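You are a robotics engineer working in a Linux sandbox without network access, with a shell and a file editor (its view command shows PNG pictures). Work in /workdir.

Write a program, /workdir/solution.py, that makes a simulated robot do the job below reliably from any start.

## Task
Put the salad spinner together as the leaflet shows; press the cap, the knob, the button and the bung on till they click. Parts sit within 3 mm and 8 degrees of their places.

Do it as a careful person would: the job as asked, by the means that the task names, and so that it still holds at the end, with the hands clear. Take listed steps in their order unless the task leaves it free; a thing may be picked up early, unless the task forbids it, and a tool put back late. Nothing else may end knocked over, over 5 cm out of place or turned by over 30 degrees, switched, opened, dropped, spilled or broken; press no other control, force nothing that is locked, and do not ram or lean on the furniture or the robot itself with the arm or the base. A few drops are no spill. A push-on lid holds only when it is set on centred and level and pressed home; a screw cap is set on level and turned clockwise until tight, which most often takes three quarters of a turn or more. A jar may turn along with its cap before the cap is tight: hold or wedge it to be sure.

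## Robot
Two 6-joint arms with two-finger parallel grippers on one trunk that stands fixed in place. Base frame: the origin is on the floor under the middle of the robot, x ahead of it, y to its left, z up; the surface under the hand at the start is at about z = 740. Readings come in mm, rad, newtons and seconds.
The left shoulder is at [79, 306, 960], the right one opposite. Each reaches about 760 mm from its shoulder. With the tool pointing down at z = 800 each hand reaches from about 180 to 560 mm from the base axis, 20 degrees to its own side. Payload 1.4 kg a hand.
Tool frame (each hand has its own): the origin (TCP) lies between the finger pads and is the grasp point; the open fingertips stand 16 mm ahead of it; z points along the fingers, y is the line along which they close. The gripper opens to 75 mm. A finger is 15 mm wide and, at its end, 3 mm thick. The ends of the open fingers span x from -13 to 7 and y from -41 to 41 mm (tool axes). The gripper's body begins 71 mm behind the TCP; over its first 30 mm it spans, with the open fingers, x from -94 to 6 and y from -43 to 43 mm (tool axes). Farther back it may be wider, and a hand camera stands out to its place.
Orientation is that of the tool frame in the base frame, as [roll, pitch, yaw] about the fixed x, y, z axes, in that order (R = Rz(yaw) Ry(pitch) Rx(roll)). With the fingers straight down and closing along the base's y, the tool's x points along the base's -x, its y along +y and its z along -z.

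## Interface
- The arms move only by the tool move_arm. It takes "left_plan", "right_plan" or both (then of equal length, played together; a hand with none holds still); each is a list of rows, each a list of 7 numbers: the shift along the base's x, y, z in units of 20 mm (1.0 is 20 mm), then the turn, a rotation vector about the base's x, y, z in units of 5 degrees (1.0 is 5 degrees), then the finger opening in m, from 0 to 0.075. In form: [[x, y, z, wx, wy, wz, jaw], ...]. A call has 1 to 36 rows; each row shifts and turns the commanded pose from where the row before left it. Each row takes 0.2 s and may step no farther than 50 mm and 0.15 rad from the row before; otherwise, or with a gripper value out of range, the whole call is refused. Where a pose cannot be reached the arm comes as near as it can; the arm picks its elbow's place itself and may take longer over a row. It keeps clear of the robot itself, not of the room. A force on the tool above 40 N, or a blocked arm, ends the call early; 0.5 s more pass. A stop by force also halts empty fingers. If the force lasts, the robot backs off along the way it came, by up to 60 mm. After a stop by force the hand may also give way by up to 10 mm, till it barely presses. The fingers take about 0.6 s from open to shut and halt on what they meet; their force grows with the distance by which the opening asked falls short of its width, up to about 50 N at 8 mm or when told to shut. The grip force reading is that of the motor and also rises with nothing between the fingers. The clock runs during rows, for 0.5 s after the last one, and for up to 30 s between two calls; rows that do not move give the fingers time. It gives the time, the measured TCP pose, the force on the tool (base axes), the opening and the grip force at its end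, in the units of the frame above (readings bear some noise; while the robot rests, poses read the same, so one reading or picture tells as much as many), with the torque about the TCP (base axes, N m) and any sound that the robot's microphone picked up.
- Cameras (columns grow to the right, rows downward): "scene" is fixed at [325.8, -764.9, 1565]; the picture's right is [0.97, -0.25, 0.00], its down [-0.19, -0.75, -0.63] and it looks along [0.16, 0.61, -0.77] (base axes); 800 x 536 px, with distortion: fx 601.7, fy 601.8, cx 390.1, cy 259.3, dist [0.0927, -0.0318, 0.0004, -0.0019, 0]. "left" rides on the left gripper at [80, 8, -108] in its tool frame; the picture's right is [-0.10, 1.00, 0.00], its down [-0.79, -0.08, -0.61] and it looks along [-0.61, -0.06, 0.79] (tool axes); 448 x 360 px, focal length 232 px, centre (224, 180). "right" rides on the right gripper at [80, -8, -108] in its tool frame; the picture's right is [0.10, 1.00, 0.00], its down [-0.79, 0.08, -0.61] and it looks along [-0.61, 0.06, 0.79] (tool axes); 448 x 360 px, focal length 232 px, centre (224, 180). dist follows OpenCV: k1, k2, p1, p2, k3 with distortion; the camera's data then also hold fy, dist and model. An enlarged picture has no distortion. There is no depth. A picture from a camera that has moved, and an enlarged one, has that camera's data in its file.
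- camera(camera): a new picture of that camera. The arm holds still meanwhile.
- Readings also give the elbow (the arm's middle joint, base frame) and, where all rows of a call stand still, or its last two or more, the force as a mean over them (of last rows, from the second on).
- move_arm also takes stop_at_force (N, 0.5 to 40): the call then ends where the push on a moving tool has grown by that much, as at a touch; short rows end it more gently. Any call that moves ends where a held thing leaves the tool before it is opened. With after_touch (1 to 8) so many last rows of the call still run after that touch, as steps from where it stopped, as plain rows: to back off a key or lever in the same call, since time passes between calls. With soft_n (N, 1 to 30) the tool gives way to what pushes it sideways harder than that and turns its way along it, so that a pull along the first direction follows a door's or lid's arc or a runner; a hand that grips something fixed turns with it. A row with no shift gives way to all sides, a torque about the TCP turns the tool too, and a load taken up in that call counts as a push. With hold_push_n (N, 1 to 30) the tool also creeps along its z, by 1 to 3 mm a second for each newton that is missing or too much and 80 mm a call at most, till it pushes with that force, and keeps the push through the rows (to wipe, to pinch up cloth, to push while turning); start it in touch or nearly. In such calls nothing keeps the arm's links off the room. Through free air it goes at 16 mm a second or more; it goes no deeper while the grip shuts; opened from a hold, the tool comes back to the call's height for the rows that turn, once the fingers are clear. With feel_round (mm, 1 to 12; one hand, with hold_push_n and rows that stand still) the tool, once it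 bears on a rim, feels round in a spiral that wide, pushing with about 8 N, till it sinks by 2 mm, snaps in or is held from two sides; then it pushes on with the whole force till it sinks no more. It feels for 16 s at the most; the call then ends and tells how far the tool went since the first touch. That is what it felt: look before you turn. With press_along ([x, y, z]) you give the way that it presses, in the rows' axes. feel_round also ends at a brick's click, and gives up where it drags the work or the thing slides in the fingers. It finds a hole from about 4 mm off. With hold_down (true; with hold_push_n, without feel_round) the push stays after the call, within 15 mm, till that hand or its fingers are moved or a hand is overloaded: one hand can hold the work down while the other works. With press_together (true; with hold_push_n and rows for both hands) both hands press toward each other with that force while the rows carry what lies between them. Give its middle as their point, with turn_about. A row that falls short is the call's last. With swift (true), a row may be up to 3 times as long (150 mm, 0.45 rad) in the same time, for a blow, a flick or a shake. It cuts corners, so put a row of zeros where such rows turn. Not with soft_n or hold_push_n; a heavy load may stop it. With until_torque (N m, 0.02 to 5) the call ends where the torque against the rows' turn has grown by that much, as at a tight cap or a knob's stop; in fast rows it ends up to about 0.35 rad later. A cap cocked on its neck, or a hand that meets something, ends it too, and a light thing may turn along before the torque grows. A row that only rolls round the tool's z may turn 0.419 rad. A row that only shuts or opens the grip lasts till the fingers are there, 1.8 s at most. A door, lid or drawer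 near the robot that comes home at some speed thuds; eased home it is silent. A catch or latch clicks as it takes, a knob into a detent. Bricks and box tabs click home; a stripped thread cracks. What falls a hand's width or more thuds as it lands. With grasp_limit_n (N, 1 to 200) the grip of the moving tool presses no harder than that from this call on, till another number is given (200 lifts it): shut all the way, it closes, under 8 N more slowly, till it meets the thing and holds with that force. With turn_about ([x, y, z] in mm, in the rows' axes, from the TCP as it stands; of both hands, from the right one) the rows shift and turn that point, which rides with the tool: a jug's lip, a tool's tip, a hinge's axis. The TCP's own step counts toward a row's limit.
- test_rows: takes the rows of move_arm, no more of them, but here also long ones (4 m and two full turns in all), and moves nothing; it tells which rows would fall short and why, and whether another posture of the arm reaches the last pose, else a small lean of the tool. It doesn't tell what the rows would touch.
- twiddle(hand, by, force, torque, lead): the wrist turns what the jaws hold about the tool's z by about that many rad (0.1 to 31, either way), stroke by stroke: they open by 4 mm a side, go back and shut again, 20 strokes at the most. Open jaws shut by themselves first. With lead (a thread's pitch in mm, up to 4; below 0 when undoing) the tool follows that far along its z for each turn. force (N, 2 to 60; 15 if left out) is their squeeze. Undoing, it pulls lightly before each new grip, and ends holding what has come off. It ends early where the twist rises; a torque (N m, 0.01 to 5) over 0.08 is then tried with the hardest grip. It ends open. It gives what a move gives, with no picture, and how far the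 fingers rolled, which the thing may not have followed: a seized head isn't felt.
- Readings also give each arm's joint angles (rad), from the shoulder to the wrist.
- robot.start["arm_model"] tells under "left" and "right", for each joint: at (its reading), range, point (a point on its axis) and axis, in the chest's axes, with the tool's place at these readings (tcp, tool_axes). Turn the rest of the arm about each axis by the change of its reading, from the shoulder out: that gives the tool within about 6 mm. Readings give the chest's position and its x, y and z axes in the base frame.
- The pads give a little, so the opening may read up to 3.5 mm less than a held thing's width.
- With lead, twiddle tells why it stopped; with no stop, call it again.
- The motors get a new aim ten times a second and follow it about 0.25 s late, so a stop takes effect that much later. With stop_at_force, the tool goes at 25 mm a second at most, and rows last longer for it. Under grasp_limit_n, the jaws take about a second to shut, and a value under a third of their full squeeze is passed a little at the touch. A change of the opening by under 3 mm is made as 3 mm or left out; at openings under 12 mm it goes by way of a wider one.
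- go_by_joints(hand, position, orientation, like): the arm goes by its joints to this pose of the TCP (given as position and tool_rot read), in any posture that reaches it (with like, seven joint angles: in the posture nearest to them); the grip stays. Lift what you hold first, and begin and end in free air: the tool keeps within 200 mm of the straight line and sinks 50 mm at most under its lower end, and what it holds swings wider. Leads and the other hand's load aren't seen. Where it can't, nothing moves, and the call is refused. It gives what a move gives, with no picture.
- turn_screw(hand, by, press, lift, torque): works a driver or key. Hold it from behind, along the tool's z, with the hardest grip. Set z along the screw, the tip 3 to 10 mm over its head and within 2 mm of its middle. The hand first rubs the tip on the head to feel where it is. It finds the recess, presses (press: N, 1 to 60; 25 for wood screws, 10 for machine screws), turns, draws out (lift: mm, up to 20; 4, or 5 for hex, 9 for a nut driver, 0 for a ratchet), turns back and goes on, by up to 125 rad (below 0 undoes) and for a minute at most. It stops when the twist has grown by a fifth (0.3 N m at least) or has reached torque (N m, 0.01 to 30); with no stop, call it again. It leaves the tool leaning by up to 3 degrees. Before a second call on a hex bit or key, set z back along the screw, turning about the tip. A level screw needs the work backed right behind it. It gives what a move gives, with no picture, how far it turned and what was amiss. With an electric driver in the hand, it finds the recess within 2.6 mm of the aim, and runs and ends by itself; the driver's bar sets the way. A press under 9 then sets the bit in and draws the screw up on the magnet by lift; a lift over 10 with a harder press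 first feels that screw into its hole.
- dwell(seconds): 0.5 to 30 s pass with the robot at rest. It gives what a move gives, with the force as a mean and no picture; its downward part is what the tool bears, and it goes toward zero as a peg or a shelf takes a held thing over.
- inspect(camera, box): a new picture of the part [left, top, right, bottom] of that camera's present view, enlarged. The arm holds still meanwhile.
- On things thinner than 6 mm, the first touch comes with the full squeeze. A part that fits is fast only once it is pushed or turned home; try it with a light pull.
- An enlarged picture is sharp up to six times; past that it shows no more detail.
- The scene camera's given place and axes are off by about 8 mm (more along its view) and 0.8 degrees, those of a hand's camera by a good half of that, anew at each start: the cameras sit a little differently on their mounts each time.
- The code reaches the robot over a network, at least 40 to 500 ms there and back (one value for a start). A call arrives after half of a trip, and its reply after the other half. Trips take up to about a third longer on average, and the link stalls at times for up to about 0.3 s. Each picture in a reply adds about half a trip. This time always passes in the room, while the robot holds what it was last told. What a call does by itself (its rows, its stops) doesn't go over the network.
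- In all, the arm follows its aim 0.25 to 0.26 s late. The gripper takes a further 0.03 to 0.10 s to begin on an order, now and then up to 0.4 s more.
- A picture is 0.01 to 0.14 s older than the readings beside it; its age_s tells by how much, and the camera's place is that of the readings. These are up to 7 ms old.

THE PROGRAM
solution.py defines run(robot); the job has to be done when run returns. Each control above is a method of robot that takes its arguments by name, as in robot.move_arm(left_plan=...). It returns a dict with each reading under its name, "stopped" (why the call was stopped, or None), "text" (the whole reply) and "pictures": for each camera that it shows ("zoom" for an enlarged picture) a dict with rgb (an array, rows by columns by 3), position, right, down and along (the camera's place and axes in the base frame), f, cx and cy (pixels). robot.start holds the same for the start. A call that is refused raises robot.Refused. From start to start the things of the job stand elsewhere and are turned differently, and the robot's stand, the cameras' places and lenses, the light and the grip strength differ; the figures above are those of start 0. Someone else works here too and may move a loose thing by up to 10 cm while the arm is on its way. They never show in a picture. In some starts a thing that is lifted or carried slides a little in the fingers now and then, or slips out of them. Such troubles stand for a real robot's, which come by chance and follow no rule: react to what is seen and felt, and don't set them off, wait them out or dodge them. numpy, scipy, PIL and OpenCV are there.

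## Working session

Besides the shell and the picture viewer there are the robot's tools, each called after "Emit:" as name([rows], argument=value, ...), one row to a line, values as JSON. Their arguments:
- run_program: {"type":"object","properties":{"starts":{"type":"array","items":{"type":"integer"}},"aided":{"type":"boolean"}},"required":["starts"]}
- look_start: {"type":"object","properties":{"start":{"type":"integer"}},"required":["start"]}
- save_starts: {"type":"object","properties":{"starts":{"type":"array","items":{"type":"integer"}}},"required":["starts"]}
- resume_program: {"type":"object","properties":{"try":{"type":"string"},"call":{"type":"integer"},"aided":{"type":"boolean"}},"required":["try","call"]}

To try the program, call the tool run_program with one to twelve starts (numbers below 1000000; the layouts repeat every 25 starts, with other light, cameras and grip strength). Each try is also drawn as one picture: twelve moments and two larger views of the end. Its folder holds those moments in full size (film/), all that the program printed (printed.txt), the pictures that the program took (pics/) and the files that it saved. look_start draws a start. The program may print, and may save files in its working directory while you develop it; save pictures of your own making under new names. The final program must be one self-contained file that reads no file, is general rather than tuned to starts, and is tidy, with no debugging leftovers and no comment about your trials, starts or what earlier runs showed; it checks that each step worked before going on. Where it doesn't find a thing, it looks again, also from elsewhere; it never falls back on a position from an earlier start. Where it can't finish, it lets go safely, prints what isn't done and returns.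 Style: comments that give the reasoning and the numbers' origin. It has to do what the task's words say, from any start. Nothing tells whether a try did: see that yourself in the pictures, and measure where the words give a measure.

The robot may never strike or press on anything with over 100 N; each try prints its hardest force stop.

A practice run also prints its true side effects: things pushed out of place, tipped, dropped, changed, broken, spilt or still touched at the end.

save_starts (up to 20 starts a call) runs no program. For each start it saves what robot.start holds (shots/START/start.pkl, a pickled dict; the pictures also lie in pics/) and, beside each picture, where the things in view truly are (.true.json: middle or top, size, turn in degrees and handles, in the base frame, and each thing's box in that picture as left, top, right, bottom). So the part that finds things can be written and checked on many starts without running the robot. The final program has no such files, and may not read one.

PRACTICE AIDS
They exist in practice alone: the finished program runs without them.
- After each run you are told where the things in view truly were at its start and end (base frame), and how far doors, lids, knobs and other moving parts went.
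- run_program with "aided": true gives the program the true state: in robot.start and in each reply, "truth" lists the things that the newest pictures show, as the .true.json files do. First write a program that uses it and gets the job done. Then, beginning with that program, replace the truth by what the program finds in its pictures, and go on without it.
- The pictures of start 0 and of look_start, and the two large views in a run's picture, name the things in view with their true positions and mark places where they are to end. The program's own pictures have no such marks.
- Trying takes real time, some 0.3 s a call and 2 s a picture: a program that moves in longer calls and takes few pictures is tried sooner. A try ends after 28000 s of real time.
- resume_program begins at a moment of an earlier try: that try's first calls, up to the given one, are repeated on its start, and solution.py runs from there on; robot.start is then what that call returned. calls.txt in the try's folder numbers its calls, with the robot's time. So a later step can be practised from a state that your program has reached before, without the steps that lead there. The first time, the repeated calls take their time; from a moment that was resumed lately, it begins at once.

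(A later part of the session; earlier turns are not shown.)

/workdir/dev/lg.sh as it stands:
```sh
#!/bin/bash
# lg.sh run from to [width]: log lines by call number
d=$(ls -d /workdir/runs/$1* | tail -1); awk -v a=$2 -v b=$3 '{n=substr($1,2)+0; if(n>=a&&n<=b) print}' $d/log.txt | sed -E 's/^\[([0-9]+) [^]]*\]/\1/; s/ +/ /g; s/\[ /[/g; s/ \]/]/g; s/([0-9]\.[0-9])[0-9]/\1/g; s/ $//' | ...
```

Emit:
run_program(starts=[76,77,85,91], aided=true)

```text
start 76: the program ran to its end; ended at 1341 s after 1067 calls; force stops 0; side effects: none; picture: runs/023_start76/film.png
truly, at the start (base frame, mm): spinner bowl middle [508.0, 40.0, 790.0], turned -90.0 degrees; spinner basket middle [586.0, 380.0, 787.0], turned -90.0 degrees; drive plate middle [430.0, 256.0, 785.0], turned -90.0 degrees; spinner lid middle [570.0, -283.0, 761.0], turned -90.0 degrees; small gear middle [617.0, -115.0, 757.0], turned 20.0 degrees; planet gear middle [573.0, -128.0, 757.0], turned -90.0 degrees; planet gear middle [498.0, -118.0, 757.0], turned -8.0 degrees; planet gear middle [428.0, -91.0, 757.0], turned 43.0 degrees; crank wheel middle [386.0, -325.0, 768.0], turned 119.0 degrees; spacer collar middle [433.0, -208.0, 752.0], turned -90.0 degrees; brake plunger middle [623.0, 69.0, 751.0], turned 112.0 degrees; centre cap middle [373.0, -142.0, 755.0], turned -52.0 degrees; crank knob middle [638.0, 160.0, 754.0], turned -140.0 degrees; brake button middle [453.0, 428.0, 759.0], turned -90.0 degrees; bung middle [367.0, 460.0, 759.0], turned -176.0 degrees; gear board middle [508.0, -238.0, 744.0], turned -90.0 degrees
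truly, at the end (base frame, mm): spinner bowl middle [458.0, 45.0, 790.0], turned -87.0 degrees; spinner lid middle [458.0, 46.0, 846.0], turned -92.0 degrees; crank wheel middle [458.0, 46.0, 864.0], turned -139.0 degrees; spacer collar middle [459.0, 47.0, 885.0], turned -49.0 degrees; centre cap middle [458.0, 46.0, 898.0], turned -25.0 degrees; crank knob middle [432.0, 24.0, 894.0], turned -104.0 degrees; brake button middle [461.0, 119.0, 861.0], turned -172.0 degrees; bung middle [455.0, -26.0, 857.0], turned 121.0 degrees; checked napkin middle [437.0, -521.0, 765.0], its own corners [[418.0, -581.0, 741.0], [520.0, -509.0, 742.0], [496.0, -581.0, 787.0], [345.0, -535.0, 741.0]], 17% lying open
Fitting the planet: the fingers did not get the planet.
Fitting the planet: the fingers did not get the planet.
Fitting the knob: the knob lies otherwise than it seemed, and needs another grip.
The bung is pressed home, but no click was heard.
Not fitted: bung.

start 77: the program ran to its end; ended at 1417 s after 1005 calls; force stops 0; side effects: none; picture: runs/023_start77/film.png
truly, at the start (base frame, mm): spinner bowl middle [408.0, -10.0, 790.0], turned -90.0 degrees; spinner basket middle [561.0, 340.0, 787.0], turned -28.0 degrees; drive plate middle [313.0, 209.0, 785.0], turned -93.0 degrees; spinner lid middle [470.0, -333.0, 761.0], turned -90.0 degrees; small gear middle [556.0, -153.0, 757.0], turned 175.0 degrees; planet gear middle [473.0, -178.0, 757.0], turned -90.0 degrees; planet gear middle [397.0, -182.0, 757.0], turned -167.0 degrees; planet gear middle [255.0, -156.0, 757.0], turned -93.0 degrees; crank wheel middle [287.0, -393.0, 768.0], turned -69.0 degrees; spacer collar middle [328.0, -244.0, 752.0], turned -99.0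 degrees; brake plunger middle [484.0, 135.0, 759.0], turned -175.0 degrees; centre cap middle [283.0, -224.0, 755.0], turned 143.0 degrees; crank knob middle [530.0, 51.0, 751.0], turned 105.0 degrees; brake button middle [292.0, 431.0, 757.0], turned -109.0 degrees; bung middle [253.0, 359.0, 759.0], turned -158.0 degrees; gear board middle [408.0, -288.0, 744.0], turned -90.0 degrees
truly, at the end (base frame, mm): spinner bowl middle [408.0, -10.0, 790.0], turned -90.0 degrees; spinner lid middle [408.0, -8.0, 846.0], turned -94.0 degrees; crank wheel middle [408.0, -8.0, 864.0], turned -138.0 degrees; spacer collar middle [408.0, -9.0, 885.0], turned -87.0 degrees; centre cap middle [409.0, -9.0, 898.0], turned -172.0 degrees; crank knob middle [383.0, -31.0, 894.0], turned -175.0 degrees; brake button middle [412.0, 64.0, 861.0], turned 109.0 degrees; bung middle [404.0, -81.0, 857.0], turned 34.0 degrees; checked napkin middle [337.0, -571.0, 765.0], its own corners [[318.0, -631.0, 741.0], [420.0, -560.0, 742.0], [396.0, -631.0, 787.0], [244.0, -585.0, 741.0]], 17% lying open
Fitting the bung: the fingers did not get the bung.
Fitting the bung: the fingers did not get the bung.
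Not fitted: plate.

start 85: the program ran to its end; ended at 301 s after 242 calls; force stops 0; side effects: none; picture: runs/023_start85/film.png
truly, at the start (base frame, mm): spinner bowl middle [508.0, -60.0, 790.0], turned -90.0 degrees; spinner basket middle [646.0, 262.0, 787.0], turned 92.0 degrees; drive plate middle [419.0, 158.0, 785.0], turned -90.0 degrees; spinner lid middle [570.0, -383.0, 761.0], turned -90.0 degrees; small gear middle [701.0, -232.0, 750.0], turned 87.0 degrees; planet gear middle [587.0, -190.0, 757.0], turned -61.0 degrees; planet gear middle [473.0, -189.0, 757.0], turned 83.0 degrees; planet gear middle [345.0, -204.0, 757.0], turned 23.0 degrees; crank wheel middle [350.0, -413.0, 768.0], turned 58.0 degrees; spacer collar middle [433.0, -308.0, 752.0], turned -90.0 degrees; brake plunger middle [555.0, 57.0, 751.0], turned 77.0 degrees; centre cap middle [403.0, -261.0, 755.0], turned 110.0 degrees; crank knob middle [604.0, 77.0, 759.0], turned 162.0 degrees; brake button middle [434.0, 357.0, 759.0], turned -133.0 degrees; bung middle [362.0, 365.0, 759.0], turned -70.0 degrees; gear board middle [508.0, -338.0, 744.0], turned -90.0 degrees
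truly, at the end (base frame, mm): drive plate middle [508.0, -61.0, 862.0], turned -111.0 degrees; spinner lid middle [508.0, -60.0, 846.0], turned -90.0 degrees; small gear middle [700.0, -150.0, 750.0], turned -95.0 degrees; planet gear middle [587.0, -190.0, 757.0], turned -61.0 degrees; planet gear middle [473.0, -189.0, 757.0], turned 83.0 degrees; planet gear middle [345.0, -204.0, 757.0], turned 23.0 degrees; crank wheel middle [350.0, -413.0, 768.0], turned 58.0 degrees; spacer collar middle [433.0, -308.0, 752.0], turned -90.0 degrees; brake plunger middle [555.0, 57.0, 751.0], turned 77.0 degrees; centre cap middle [403.0, -261.0, 755.0], turned 109.0 degrees; crank knob middle [604.0, 79.0, 759.0], turned 103.0 degrees; brake button middle [434.0, 357.0, 759.0], turned -133.0 degrees; bung middle [362.0, 365.0, 759.0], turned -70.0 degrees; checked napkin middle [437.0, -621.0, 765.0], its own corners [[418.0, -681.0, 741.0], [520.0, -610.0, 742.0], [496.0, -681.0, 787.0], [344.0, -635.0, 741.0]], 17% lying open
Fitting the sun: the sun slipped out of the fingers.
Fitting the sun: no grip takes the sun to its place.
Fitting the sun: no grip takes the sun to its place.
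Fitting the sun: no grip takes the sun to its place.
Fitting the sun: no grip takes the sun to its place.
Fitting the sun: no grip takes the sun to its place.
Giving up: the sun could not be fitted.
Not fitted: sun, planet, planet, planet, wheel, collar, cap, knob, plunger, button, bung.

start 91: the program ran to its end; ended at 733 s after 590 calls; force stops 0; side effects: none; picture: runs/023_start91/film.png
truly, at the start (base frame, mm): spinner bowl middle [508.0, 40.0, 790.0], turned -90.0 degrees; spinner basket middle [652.0, 366.0, 787.0], turned -22.0 degrees; drive plate middle [430.0, 256.0, 785.0], turned -90.0 degrees; spinner lid middle [570.0, -283.0, 761.0], turned -90.0 degrees; small gear middle [658.0, -114.0, 757.0], turned 46.0 degrees; planet gear middle [587.0, -106.0, 757.0], turned -154.0 degrees; planet gear middle [469.0, -80.0, 755.0], turned 75.0 degrees; planet gear middle [376.0, -91.0, 757.0], turned 56.0 degrees; crank wheel middle [344.0, -353.0, 767.0], turned 97.0 degrees; spacer collar middle [492.0, -156.0, 752.0], turned 34.0 degrees; brake plunger middle [672.0, 202.0, 759.0], turned -99.0 degrees; centre cap middle [381.0, -178.0, 755.0], turned 127.0 degrees; crank knob middle [657.0, 120.0, 751.0], turned -44.0 degrees; brake button middle [443.0, 385.0, 759.0], turned -1.0 degrees; bung middle [373.0, 466.0, 759.0], turned 140.0 degrees; gear board middle [508.0, -238.0, 744.0], turned -90.0 degrees
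truly, at the end (base frame, mm): spinner bowl middle [512.0, 41.0, 790.0], turned -88.0 degrees; drive plate middle [512.0, 41.0, 862.0], turned -113.0 degrees; spinner lid middle [511.0, 41.0, 846.0], turned -83.0 degrees; crank wheel middle [511.0, 42.0, 864.0], turned -136.0 degrees; spacer collar middle [511.0, 42.0, 885.0], turned 55.0 degrees; brake plunger middle [672.0, 202.0, 759.0], turned -99.0 degrees; centre cap middle [512.0, 41.0, 898.0], turned 154.0 degrees; crank knob middle [657.0, 120.0, 751.0], turned -44.0 degrees; brake button middle [443.0, 385.0, 759.0], turned -1.0 degrees; bung middle [373.0, 466.0, 759.0], turned 140.0 degrees; checked napkin middle [437.0, -521.0, 765.0], its own corners [[418.0, -581.0, 741.0], [520.0, -510.0, 742.0], [496.0, -581.0, 787.0], [344.0, -535.0, 741.0]], 17% lying open
Fitting the planet: the planet lies otherwise than it seemed, and needs another grip.
Fitting the knob: no grip takes the knob to its place.
Fitting the knob: no grip takes the knob to its place.
Fitting the knob: no grip takes the knob to its place.
Fitting the knob: no grip takes the knob to its place.
Fitting the knob: no grip takes the knob to its place.
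Fitting the knob: no grip takes the knob to its place.
Giving up: the knob could not be fitted.
Not fitted: knob, plunger, button, bung.
```

```bash
cd /workdir; for s in 76 77 85 91; do echo "--- $s"; dev/lg.sh 023_start$s 0 9999 130 | grep -E "=====|TROUBLE|hindrance h|WORK|ENTRY|CAUGHT|heard" | sed -E 's/move.*heard/heard/' ; done | cut -c1-125
```

```text
--- 76
112 hindrance here 28.0586048943653 ['sun', 'planet', 'planet', 'knob', 'cap', 'plunger']
136 ===== basket left from [581. 383. 786.] t0 lean 15>15 w 18 drop 0.0 cost 0.6/0.6
182 ===== plate left from [425. 259. 785.] t0 lean 20>20 w 12 drop 0.0 cost 0.2/0.2
217 CAUGHT
224 ===== lid right from [568. -281. 761.] t0 lean 30>30 w 5 drop 0.0 cost 0.5/0.5
288 ===== sun right from [614. -111. 758.] t0 lean 35>35 w 18.8 drop 2.0 cost 1.0/1.0
390 ===== planet right from [425. -89. 757.] t0 lean 35>35 w 14 drop 1.0 cost 3.0/3.0
434 ENTRY FAILED
459 ===== planet left from [495. -115. 757.] t0 lean 40>40 w 14 drop 1.0 cost 1.1/1.1
476 TROUBLE the fingers did not get the planet
476 ===== planet right from [497. -116. 758.] t0 lean 45>45 w 14 drop 1.0 cost 1.8/1.8
526 ===== planet right from [570. -124. 757.] t0 lean 40>40 w 14 drop 1.0 cost 0.6/0.6
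543 TROUBLE the fingers did not get the planet
543 ===== planet right from [570. -124. 757.] t0 lean 35>35 w 14 drop 1.0 cost 0.7/0.7
583 ===== wheel right from [384. -323. 769.] t0 lean 30>30 w 24 drop 1.0 cost 0.9/0.9
635 ===== collar right from [431. -205. 753.] t0 lean 30>30 w 22 drop 6.0 cost 1.8/1.8
684 ===== cap left from [370. -138. 755.] t0 lean 25>25 w 24 drop 0.0 cost 0.9/0.9
732 heard: snap
738 ===== knob REST [364.3 -96.4 759.4] t90 left from [633. 164. 753.] t97 lean 25>30 w 22.8 drop 0.0 cost 2.1/9.3
745 TROUBLE the knob lies otherwise than it seemed, and needs another grip
745 ===== knob REST [364.3 -96.4 759.4] t90 left from [633. 164. 753.] t100 lean 31>40 w 22.8 drop 0.0 cost 6.0/13.1
770 ===== knob right from [382. -121. 760.] t91 lean 36>55 w 22.8 drop 0.0 cost 1.1/1.1
832 heard: snap
838 ===== plunger left from [617. 75. 752.] t0 lean 40>40 w 12 drop 5.0 cost 2.5/2.5
882 ===== button left from [446. 431. 759.] t0 lean 20>20 w 30 drop 0.0 cost 0.4/0.4
923 heard: snap
928 ===== bung left from [360. 464. 758.] t1 lean 14>15 w 12.6 drop 0.0 cost 1.3/1.3
--- 77
57 hindrance here 5.04315716046707 ['sun', 'planet', 'planet', 'planet', 'collar', 'knob', 'cap', 'plunger']
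57 ===== basket left from [569. 345. 786.] t0 lean 10>10 w 18 drop 0.0 cost 0.6/0.6
94 ENTRY FAILED
119 ===== plate left from [321. 214. 785.] t0 lean 15>15 w 12 drop 0.0 cost 0.3/0.3
165 CAUGHT
173 ===== lid right from [477. -329. 761.] t0 lean 15>15 w 5 drop 0.0 cost 0.5/0.5
249 ===== sun right from [563. -148. 758.] t0 lean 30>30 w 18.8 drop 2.0 cost 0.9/0.9
298 CAUGHT
305 CAUGHT
323 ===== planet left from [262. -152. 759.] t0 lean 10>10 w 14 drop 1.0 cost 2.4/2.4
364 ENTRY FAILED
387 ===== planet right from [480. -174. 757.] t0 lean 10>10 w 14 drop 1.0 cost 1.1/1.1
429 ===== planet right from [404. -178. 757.] t0 lean 35>35 w 14 drop 1.0 cost 0.7/0.7
468 ===== wheel right from [294. -395. 769.] t0 lean 15>15 w 24 drop 1.0 cost 1.5/1.5
520 ===== collar right from [335. -240. 753.] t0 lean 10>10 w 22 drop 2.0 cost 1.7/1.7
566 ===== cap left from [290. -220. 756.] t0 lean 25>25 w 24 drop 0.0 cost 1.0/1.0
611 heard: snap
617 ===== knob REST [352.9 370.2 759.4] t90 left from [536. 56. 751.] t85 lean 38>30 w 22.8 drop 0.0 cost 4.2/12.2
643 ===== knob left from [375. 378. 759.] t84 lean 29>54 w 22.8 drop 0.0 cost 1.6/1.6
697 heard: snap
703 ===== plunger left from [490. 140. 760.] t0 lean 20>20 w 12 drop 5.0 cost 1.9/1.9
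749 ENTRY FAILED
770 ===== button left from [299. 436. 757.] t28 lean 14>15 w 30 drop 0.0 cost 0.5/0.5
819 ENTRY FAILED
842 ENTRY FAILED
861 ENTRY FAILED
888 ===== bung left from [260. 364. 760.] t0 lean 20>20 w 12.6 drop 0.0 cost 1.9/1.9
903 TROUBLE the fingers did not get the bung
903 ===== bung left from [260. 364. 760.] t0 lean 25>25 w 12.6 drop 0.0 cost 1.9/1.9
918 TROUBLE the fingers did not get the bung
918 ===== bung left from [261. 363. 760.] t1 lean 25>25 w 12.6 drop 0.0 cost 1.9/1.9
962 ENTRY FAILED
994 heard: snap
--- 85
56 hindrance here 5.4486348038476 ['sun', 'planet', 'planet', 'planet', 'knob', 'cap', 'plunger']
56 ===== basket left from [637. 263. 787.] t0 lean 30>30 w 18 drop 0.0 cost 2.5/2.5
108 ===== plate right from [411. 158. 785.] t0 lean 35>35 w 12 drop 0.0 cost 0.3/0.3
160 ===== lid right from [563. -383. 761.] t0 lean 20>20 w 5 drop 0.0 cost 0.5/0.5
219 ===== sun REST [392.0 193.7 759.8] t90 right from [693. -231. 752.] t85 lean 46>40 w 18.8 drop 0.0 cost 2.9/12.4
238 TROUBLE the sun slipped out of the fingers
240 TROUBLE no grip takes the sun to its place
240 TROUBLE no grip takes the sun to its place
240 TROUBLE no grip takes the sun to its place
240 TROUBLE no grip takes the sun to its place
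240 TROUBLE no grip takes the sun to its place
--- 91
54 hindrance here 27.1736795946132 ['sun', 'planet', 'planet', 'planet', 'collar', 'knob', 'cap', 'plunger']
54 ===== basket left from [653. 364. 787.] t0 lean 30>30 w 18 drop 0.0 cost 2.5/2.5
97 ===== plate left from [429. 255. 785.] t0 lean 25>25 w 12 drop 0.0 cost 0.2/0.2
144 ===== lid right from [567. -285. 761.] t0 lean 35>35 w 5 drop 0.0 cost 0.7/0.7
205 ===== sun right from [656. -116. 758.] t0 lean 40>40 w 18.8 drop 2.0 cost 1.1/1.1
259 ===== planet right from [585. -108. 757.] t0 lean 35>35 w 14 drop 1.0 cost 3.0/3.0
308 ===== planet right from [467. -83. 752.] t20 lean 38>45 w 14 drop 1.0 cost 1.5/1.5
315 TROUBLE the planet lies otherwise than it seemed, and needs another grip
315 ===== planet left from [468. -80. 754.] t24 lean 39>55 w 14 drop 1.0 cost 4.0/4.0
370 ===== planet right from [374. -93. 758.] t0 lean 40>40 w 14 drop 1.0 cost 0.8/0.8
423 ===== wheel right from [341. -355. 768.] t8 lean 37>35 w 24 drop 1.0 cost 1.5/1.5
477 ===== collar right from [490. -158. 753.] t0 lean 35>35 w 22 drop 6.0 cost 1.8/1.8
527 ===== cap left from [379. -180. 756.] t0 lean 30>30 w 24 drop 0.0 cost 1.0/1.0
579 heard: snap
585 TROUBLE no grip takes the knob to its place
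586 TROUBLE no grip takes the knob to its place
586 TROUBLE no grip takes the knob to its place
586 TROUBLE no grip takes the knob to its place
586 TROUBLE no grip takes the knob to its place
586 TROUBLE no grip takes the knob to its place
```

```bash
cd /workdir; dev/lg.sh 023_start91 54 54 200 | grep hindr; dev/lg.sh 023_start76 466 476 170| grep -v "not vis"; echo; dev/lg.sh 023_start77 897 903 170| grep -v "not vis"; echo;  dev/lg.sh 023_start85 219 240 170 | grep -v "not vis"
```

```text
54 hindrance here 27.1736795946132 ['sun', 'planet', 'planet', 'planet', 'collar', 'knob', 'cap', 'plunger']
54 hindrance [439.6 13.7 740.] 32.967541050276
54 hindrance [454.6 43.7 740.] 28.38914773911487
54 hindrance [454.6 88.7 740.] 28.23409488033197
54 hindrance [409.6 13.7 740.] 30.91350561765185
54 hindrance [409.6 43.7 740.] 29.2665797928751
54 hindrance [409.6 88.7 740.] 28.9939354423705
466 fit left px5.1 planet m0.9 n157 s5.6 LOOSEALL(m0.4 s5) d [2.9 -1.6 5.0] [-0.7 0.1 -0.4]
466 fit left px5.1 planet m0.9 n157 s0.1 ok d [-0.0 -0. 0.0] [-0.4 0.1 0.1]
467 move l 1 [2.3 -3.6 -8.4] -> [487.4 -131.4 801.8] F [-3.2 4.1 0.6] w 32.0 0.0
468 fit left px6.5 planet m0.9 n199 s3.9 ok d [-0.3 -1.0 0.5] [-0.2 -0.0 -0.0]
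469 move l 2 [0.5 -2.7 -6.2] -> [488.6 -134.3 794.1] F [-2.5 3.1 1.3] w 32.0 0.1
470 move l 2 [0.3 2.7 -2.2] -> [488.1 -135.3 792.3] F [0.5 0.5 0.8] w 32.0 0.1
471 move l 2 [0.3 -1.2 4.6] -> [487.7 -133.4 790.3] F [3.2 -4.7 -0.5] w 32.0 0.0
472 move l 2 [-3.9 -0.8 -0.0] -> [489.3 -135.7 795.2] F [-1.5 3.1 -0.7] w 32.0 0.0
473 move l 3 [-0.8 1.7 -10.0] -> [485.3 -133.3 786.4] F [-2. 3.1 0.8] w 32.0 0.2
473 at grasp, off [1.6 -1.3 3.8 -0.3 -0.3 0.2]
474 move l 2 [0. 0. 0.] -> [487.8 -136. 788.4] F [-2.6 4.2 0.9] w 27.4 57.2
475 move l 2 [0. 0. 0.] -> [486.3 -134. 785.6] F [2.1 -2.2 0.4] w 36.6 0.2
476 move l 3 [-0.1 3.5 28.6] -> [485.9 -133.5 808.1] F [1.1 -0.1 -1.4] w 36.6 0.1
476 TROUBLE the fingers did not get the planet
476 ===== planet right from [497. -116. 758.] t0 lean 45>45 w 14 drop 1.0 cost 1.8/1.8

897 fit left px6.8 bung m0.8 n427 s0.3 ok d [0.0 -0.1 -0.0] [0.3 0.5 0.0]
898 move l 2 [2.7 1.0 -6.9] -> [250.7 361.5 776.5] F [-0.4 1.2 1.] w 30.8 0.1
899 move l 2 [-3.8 -2.0 -5.] -> [248.1 357.8 771.5] F [-1.2 -0.7 1.4] w 30.8 0.1
900 move l 2 [1.4 4.8 1.8] -> [248.9 361.7 771.6] F [1.2 -0.1 -2.8] w 30.8 0.1
900 at grasp, off [-0.1 -0.1 -0.0 0.0 0.3 0.2]
901 move l 2 [0. 0. 0.] -> [249.6 361.9 772.] F [1. 0.4 -0.3] w 27.1 57.0
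902 move l 2 [0. 0. 0.] -> [249.8 362. 771.9] F [1.2 0.5 -0.9] w 36.1 0.1
903 move l 6 [-0.2 -3.2 29.5] -> [251.1 362.2 798.6] F [0.8 -0.6 -2.1] w 36.1 0.1
903 TROUBLE the fingers did not get the bung
903 ===== bung left from [260. 364. 760.] t0 lean 25>25 w 12.6 drop 0.0 cost 1.9/1.9

219 fit right px1.1 lid m0.7 n678 s0.7 ok d [-0.6 -0.1 1.2] [0. -0.0 0.1]
219 fit scene px2.4 lid m0.7 n753 s0.5 ok d [0.0 0.4 0.2] [-0.0 0.0 -0.1]
219 fit left px1.0 lid m0.6 n392 s0.1 ok d [-0.0 -0.0 -0.0] [0.0 0.0 0.0]
219 seen at [-0.0 0.0 1.0] slant 0.1 doubt 0.3
219 truth [([508.0, -60.0, 846.0], 0, [833.0, 860.0])] [([508.0, -60.0, 790.0], 0, [740.0, 840.0])]
219 ===== sun REST [392.0 193.7 759.8] t90 right from [693. -231. 752.] t85 lean 46>40 w 18.8 drop 0.0 cost 2.9/12.4
221 move l 29 [-467.6 556.8 22.4] -> [72.4 567.9 1012.8] F [-0.2 2.3 0.9] w 75.0 0.1
223 move r 12 [213.3 -128.4 -150.7] -> [698. -238.1 789.8] F [0. 0.6 0.6] w 36.8 0.0
226 fit right px5.8 sun m0.9 n126 s3.0 ok d [-0.9 -0.1 -1.5] [1.1 5.2 -1.4]
227 move r 3 [0.6 -0.7 -22.5] -> [705.9 -238.6 770.] F [-5.6 -1.1 1.2] w 36.8 0.2
228 fit right px7.5 sun m0.8 n153 s0.9 LOOSEALL(m0.8 s20) d [-0.1 -3.0 0.0] [0.0 0.1 -0.1]
229 move r 3 [-0.2 -5.1 -8.0] -> [700.4 -243.7 759.8] F [-6.6 -0.4 0.5] w 36.8 0.1
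230 move r 2 [2.8 0.8 -0.5] -> [705.8 -241.4 760.4] F [-7. -0.8 1.1] w 36.8 0.0
231 move r 3 [-4.5 1.6 0.1] -> [703.6 -241.6 759.4] F [-4. 0.7 0.2] w 36.8 0.0
232 move r 3 [-6.7 -2.3 -8.7] -> [702.2 -242.4 758.1] F [-5.9 -1.3 1.] w 36.8 0.1
233 move r 1 [-0.7 -0.2 -1.1] -> [702. -242.6 757.8] F [-2.1 -0.3 3.6] w 36.8 0.0
233 at grasp, off [-0.5 -0.2 -0.8 -0.0 -0.0 0.0]
234 move r 2 [0. 0. 0.] -> [700.9 -243.8 756.8] F [1.2 -0.2 3.4] w 18.9 51.6
235 move r 6 [1.9 1.3 28.1] -> [695.1 -242.8 772.4] F [0.2 -0.3 -1.3] w 18.9 51.1
236 fit right px6.1 sun m0.9 n94 s0.8 ok d [0.7 -0.1 1.4] [0.0 0.2 -0.3]
236 in hand [-0.5 0.0 -0.3 0.1 0.2 0.2]
238 move r 32 [-284.0 441.0 10.2] -> [631.4 -79.8 903.7] F [0.4 1.5 -0.6] w 0.0 39.5 stopped in row 13 (right hand): the held thing left the tool heard: thud
238 TROUBLE the sun slipped out of the fingers
240 clue right sun [698. -154. 757.5] -> sun 1.7 [702.8 -154.4 752.9] tilt 90
240 fit right px2.7 sun m0.7 n165 s0.0 ok d [0.1 0. -0.2] [0.0 0.1 0.0]
240 TROUBLE no grip takes the sun to its place
240 TROUBLE no grip takes the sun to its place
240 TROUBLE no grip takes the sun to its place
240 TROUBLE no grip takes the sun to its place
240 TROUBLE no grip takes the sun to its place
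```

```bash
cd /workdir; dev/lg.sh 023_start76 940 1067 200| grep -E "move|seen|steer" | sed -E 's/w 1[0-9]\.[0-9] 5[0-9.]+//' | awk '/move/{printf "\n%s",$0;next}{$1="";printf " |%s",$0}' | sed -E 's/slant/s/g; s/doubt/d/g; s/move //' | cut -c1-190 | tail -62
```

```text
983 l 2 [-4.2 1.1 -5.4] -> [450.2 -37. 884.9] F [-4.2 3. 8.]  | steer 2.1 at [0.1 0.1 3.0] s 0.3 d 0.4
984 l 2 [2.6 -2.5 -3.0] -> [450.2 -37.6 882.6] F [1.2 -0.8 13.9]  | steer 1.1 at [0. -0.5 0.8] s 0.1 d 0.4 | seen at [0.0 -0.3 0.8] s 0.3 d 0.2
988 l 2 [0.5 -0.2 2.2] -> [450.2 -37.9 880.9] F [0.9 -0.8 8.8]  | steer -1.7 at [0.6 -0.8 0.3] s 0.3 d 0.2
989 l 1 [-0.6 0.8 -2.5] -> [449.8 -38. 880.4] F [1.4 -0.5 12.6]  | steer -2.1 at [0.5 -0.8 -0.2] s 0.3 d 0.3
990 l 1 [-0.5 0.8 -2.5] -> [450. -37.1 880.] F [1.5 -1. 15.5]  | steer -2.7 at [0.4 -0.5 -0.7] s 0.7 d 0.3
991 l 1 [-0.4 0.5 -2.5] -> [450. -37.1 879.4] F [-0.7 -1.1 17.5]  | steer -3.2 at [0.5 -0.5 -1.3] s 0.9 d 0.4
992 l 1 [-0.5 0.5 -2.5] -> [450. -36.8 879.] F [-0.8 -0.8 19.9]  | steer -3.9 at [0.6 -0.3 -1.8] s 1.2 d 0.4
993 l 3 [-2.6 4.0 -6.1] -> [449.1 -37.8 877.6] F [-2.8 2.2 21.5]  | steer -4.3 at [-0.0 -0.4 -2.9] s 0.3 d 0.4
994 l 3 [3.4 -2.4 1.1] -> [449.3 -37.5 877.6] F [-1.7 1.8 23.9]  | steer -5.4 at [0.0 -0.5 -3.0] s 0.5 d 0.4
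995 l 1 [-0.0 0.5 -2.5] -> [449.6 -37.3 877.2] F [-3.6 2.6 23.8]  | steer -5.5 at [0.2 -0.5 -3.4] s 0.5 d 0.4
996 l 1 [-0.2 0.5 -2.5] -> [448.7 -35.6 875.1] F [-1.6 0.9 26.5]  | steer -5.9 at [-1.2 0.5 -5.4] s 0.4 d 0.5
997 l 3 [-2.7 2.3 7.0] -> [450.1 -36.4 878.2] F [-2.2 -0.3 20.4] 
998 l 2 [0. 0. 6.] -> [449.9 -36.9 879.4] F [-3.8 1.9 11.6] 
999 l 2 [0. 0. 4.6] -> [450.1 -37. 880.5] F [-3.3 2.3 5.2] 
1000 l 1 [0. 0. 2.0] -> [450.1 -37. 880.9] F [-3. 2.6 3.6]  | seen at [-0.0 0.0 -0.0] s 0.3 d 0.2
1004 l 2 [2.7 -2.4 -3.5] -> [450.3 -37.4 880.4] F [1.5 -1. 12.8]  | steer -2.6 at [0.3 -0.2 -0.3] s 0.6 d 0.3
1005 l 1 [-0.3 0.2 -2.1] -> [450.4 -36.7 879.8] F [0.5 -2.4 15.8]  | steer -2.9 at [0.1 -0.1 -1.0] s 0.2 d 0.3
1006 l 1 [-0.1 0.1 -2.5] -> [450.4 -36.4 879.3] F [0. -0.9 17.]  | steer -3.5 at [0.1 0.1 -1.5] s 0.2 d 0.3
1007 l 1 [-0.1 -0.1 -2.5] -> [449.9 -36.9 878.6] F [-0.9 -0.5 19.5]  | steer -4.1 at [0.1 0.0 -2.2] s 0.1 d 0.4
1008 l 1 [-0.1 -0.1 -2.5] -> [449.6 -37.2 878.] F [-4.3 3.4 19.4]  | steer -4.8 at [0.0 0.1 -2.8] s 0.2 d 0.4
1009 l 1 [-0.0 -0.1 -2.5] -> [449.5 -36.7 877.5] F [-1.8 0.2 23.9]  | steer -5.3 at [-0.1 0.3 -3.3] s 0.1 d 0.4
1010 l 2 [-0.3 0.1 -6.5] -> [449.3 -36. 874.1] F [-5.6 2.2 27.2]  | steer -5.9 at [-0.9 0.8 -6.5] s 0.7 d 0.4
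1011 l 6 [-2.2 1.8 11.8] -> [449.5 -37.1 878.5] F [-3.3 2.3 15.8] 
1012 l 2 [0. 0. 6.] -> [449.9 -37.2 879.9] F [-3.8 1.7 8.8] 
1013 l 1 [0. 0. 3.5] -> [450. -37.4 881.] F [-3.5 2.9 4.5] 
1014 l 1 [0. 0. 1.8] -> [450.2 -37.3 881.4] F [-2.9 2.3 1.6]  | seen at [-0.0 0.0 -0.0] s 0.7 d 0.2
1018 l 2 [0. 0. 0.] -> [450.6 -37.4 882.1] F [2.9 -3. 4.3] w 20.8 1.5
1019 l 3 [-0.9 2.4 17.3] -> [445. -31.4 894.3] F [-4.5 3.4 -0.5] w 20.5 0.1 | seen at [0.0 0.0 -0.0] s 0.4 d 0.1
1023 l 3 [-0.6 1.9 13.8] -> [444.4 -29.5 908.1] F [-3.4 2.6 -1.4] w 20.5 0.1
1024 l 2 [0. 0. 0.] -> [443.3 -28.9 908.1] F [1.5 -1. 0.9] w 0.0 39.0
1025 l 2 [9.4 -13.2 -6.6] -> [454.9 -42.5 901.9] F [-3.4 3. -1.4] w 0.0 38.9
1026 l 6 [1.3 -2.1 -3.6] -> [451.9 -41.6 897.] F [-0.9 0.7 0.3] w 0.0 39.1
1027 l 2 [0.4 -1.8 -5.4] -> [455.2 -44.8 895.4] F [3.5 -2.2 8.3] w 0.0 38.4
1028 l 3 [-7.1 7. 1.5] -> [454. -42. 895.6] F [-3.3 3.1 1.9] w 0.0 38.9
1029 l 2 [3.9 -3.5 -1.7] -> [452.9 -42.1 894.9] F [3. -1.9 7.1] w 0.0 39.0 | steer -2.6 at [-0.7 0.6 -0.6] s 0.7 d 0.3
1030 l 2 [0.2 -0.2 -7.3] -> [452.4 -41.9 893.] F [1.6 -1. 15.] w 0.0 38.6 | steer -3.1 at [-1.1 0.8 -2.5] s 0.6 d 0.3
1031 l 2 [2.0 -1.7 -0.8] -> [453. -42.1 892.8] F [-4.4 3.7 10.9] w 0.0 38.4 | steer -5.1 at [-0.8 0.6 -2.5] s 1.1 d 0.3
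1032 l 2 [-0.3 0.3 0.5] -> [452.7 -41.3 893.2] F [0.6 -0.6 16.4] w 0.0 38.4 | steer -5.1 at [-1.2 0.5 -2.5] s 0.2 d 0.4
1033 l 2 [1.8 -1.0 -5.4] -> [453. -41.6 891.6] F [-2.1 1.3 18.2] w 0.0 38.3 | steer -5.0 at [-0.9 0.2 -4.0] s 0.3 d 0.4
1034 l 1 [0.9 -0.2 -2.5] -> [453.2 -42. 891.1] F [-4.8 3.8 19.1] w 0.0 38.3 | steer -6.6 at [-0.8 -0.1 -4.5] s 0.4 d 0.4
1035 l 2 [0.3 1.7 -4.3] -> [453.3 -42.1 890.] F [-3.7 2.3 25.2] w 0.0 38.8 | steer -7.0 at [-0.8 -0.3 -5.6] s 0.5 d 0.4
1036 l 3 [-2.9 2.5 7.1] -> [452.5 -41.7 891.6] F [-4.1 3.1 16.] w 0.0 38.7
1037 l 2 [0. 0. 6.] -> [452.8 -41.9 893.2] F [-3.8 3.5 8.6] w 0.0 38.9
1038 l 1 [0. 0. 3.4] -> [452.9 -42. 893.8] F [-4.8 3.2 4.5] w 0.0 38.4
1039 l 1 [0. 0. 1.8] -> [453.3 -42. 894.5] F [-4.2 4.5 3.1] w 0.0 38.8 | seen at [0.0 0.0 -0.1] s 0.4 d 0.2
1043 l 3 [3.4 -3.0 1.1] -> [453.6 -41.7 894.7] F [2.7 -2.6 9.4] w 0.0 38.9 | steer -2.6 at [0.4 -0.2 0.2] s 0.1 d 0.3
1044 l 1 [-0.4 0.2 -2.5] -> [453.5 -41.7 894.] F [1.7 -2.1 12.] w 0.0 38.8 | steer -2.3 at [0.4 -0.2 -0.4] s 0.1 d 0.3
1045 l 1 [-0.4 0.2 -2.5] -> [453.2 -41.6 893.5] F [0.9 -0.9 14.5] w 0.0 38.6 | steer -3.0 at [0.2 -0.1 -1.0] s 0.2 d 0.3
1046 l 1 [-0.3 0.1 -2.5] -> [453.2 -41.5 892.9] F [-0.1 -0.4 15.8] w 0.0 38.3 | steer -3.5 at [0.3 -0.2 -1.7] s 0.5 d 0.3
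1047 l 1 [-0.3 0.1 -2.5] -> [452.7 -41.7 892.2] F [-0.1 1.1 18.8] w 0.0 38.8 | steer -4.2 at [0.2 -0.1 -2.4] s 0.6 d 0.4
1048 l 1 [-0.2 0.0 -2.5] -> [452.7 -41.7 891.9] F [-0.3 -0.4 20.7] w 0.0 39.4 | steer -4.9 at [0.2 -0.1 -2.7] s 0.7 d 0.4
1049 l 1 [-0.2 0.1 -2.5] -> [452.4 -41.5 891.3] F [-0.8 0.7 21.5] w 0.0 38.4 | steer -5.3 at [0.1 -0.0 -3.4] s 1.0 d 0.4
1050 l 1 [-0.1 0. -2.5] -> [452.6 -42. 890.6] F [-2.4 2.1 24.9] w 0.0 38.6 | steer -6.0 at [0.5 -0.4 -4.2] s 1.1 d 0.4
1051 l 3 [-1.6 4.9 -6.1] -> [453. -41.3 888.] F [-3.5 2.2 26.3] w 0.0 38.7 | steer -6.7 at [-0.0 0.1 -6.3] s 0.2 d 0.4
1052 l 2 [0. 0. 6.] -> [453.3 -41.4 890.4] F [-2.3 0.9 22.5] w 0.0 38.7
1053 l 2 [0. 0. 6.] -> [453.9 -41.4 892.] F [-3.9 2.9 13.1] w 0.0 39.2
1054 l 2 [0. 0. 5.2] -> [454.1 -41.5 893.2] F [-3.7 2.8 8.7] w 0.0 38.6
1055 l 1 [0. 0. 3.4] -> [454.4 -41.7 894.2] F [1.7 -2.1 9.] w 0.0 38.2 | seen at [0.0 0.1 -0.1] s 0.2 d 0.1
1059 l 3 [-5.1 3.2 27.2] -> [449.2 -36.4 911.9] F [1.6 -1.5 -1.] w 0.0 38.6
1060 l 2 [0. 0. 0.] -> [447.2 -34.8 912.1] F [4.7 -3.3 0.1] w 39.9 0.0 | seen at [0.0 -0.0 -0.1] s 0.1 d 0.1
1065 l 28 [-375.2 616.6 96.8] -> [71.9 579.9 1011.2] F [-0.2 1.8 1.8] w 39.9 0.0
1067 r 24 [-331.9 -387.4 56.4] -> [89.6 -545.1 1005.1] F [0.6 -2. 1.8] w 74.9 0.0
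```

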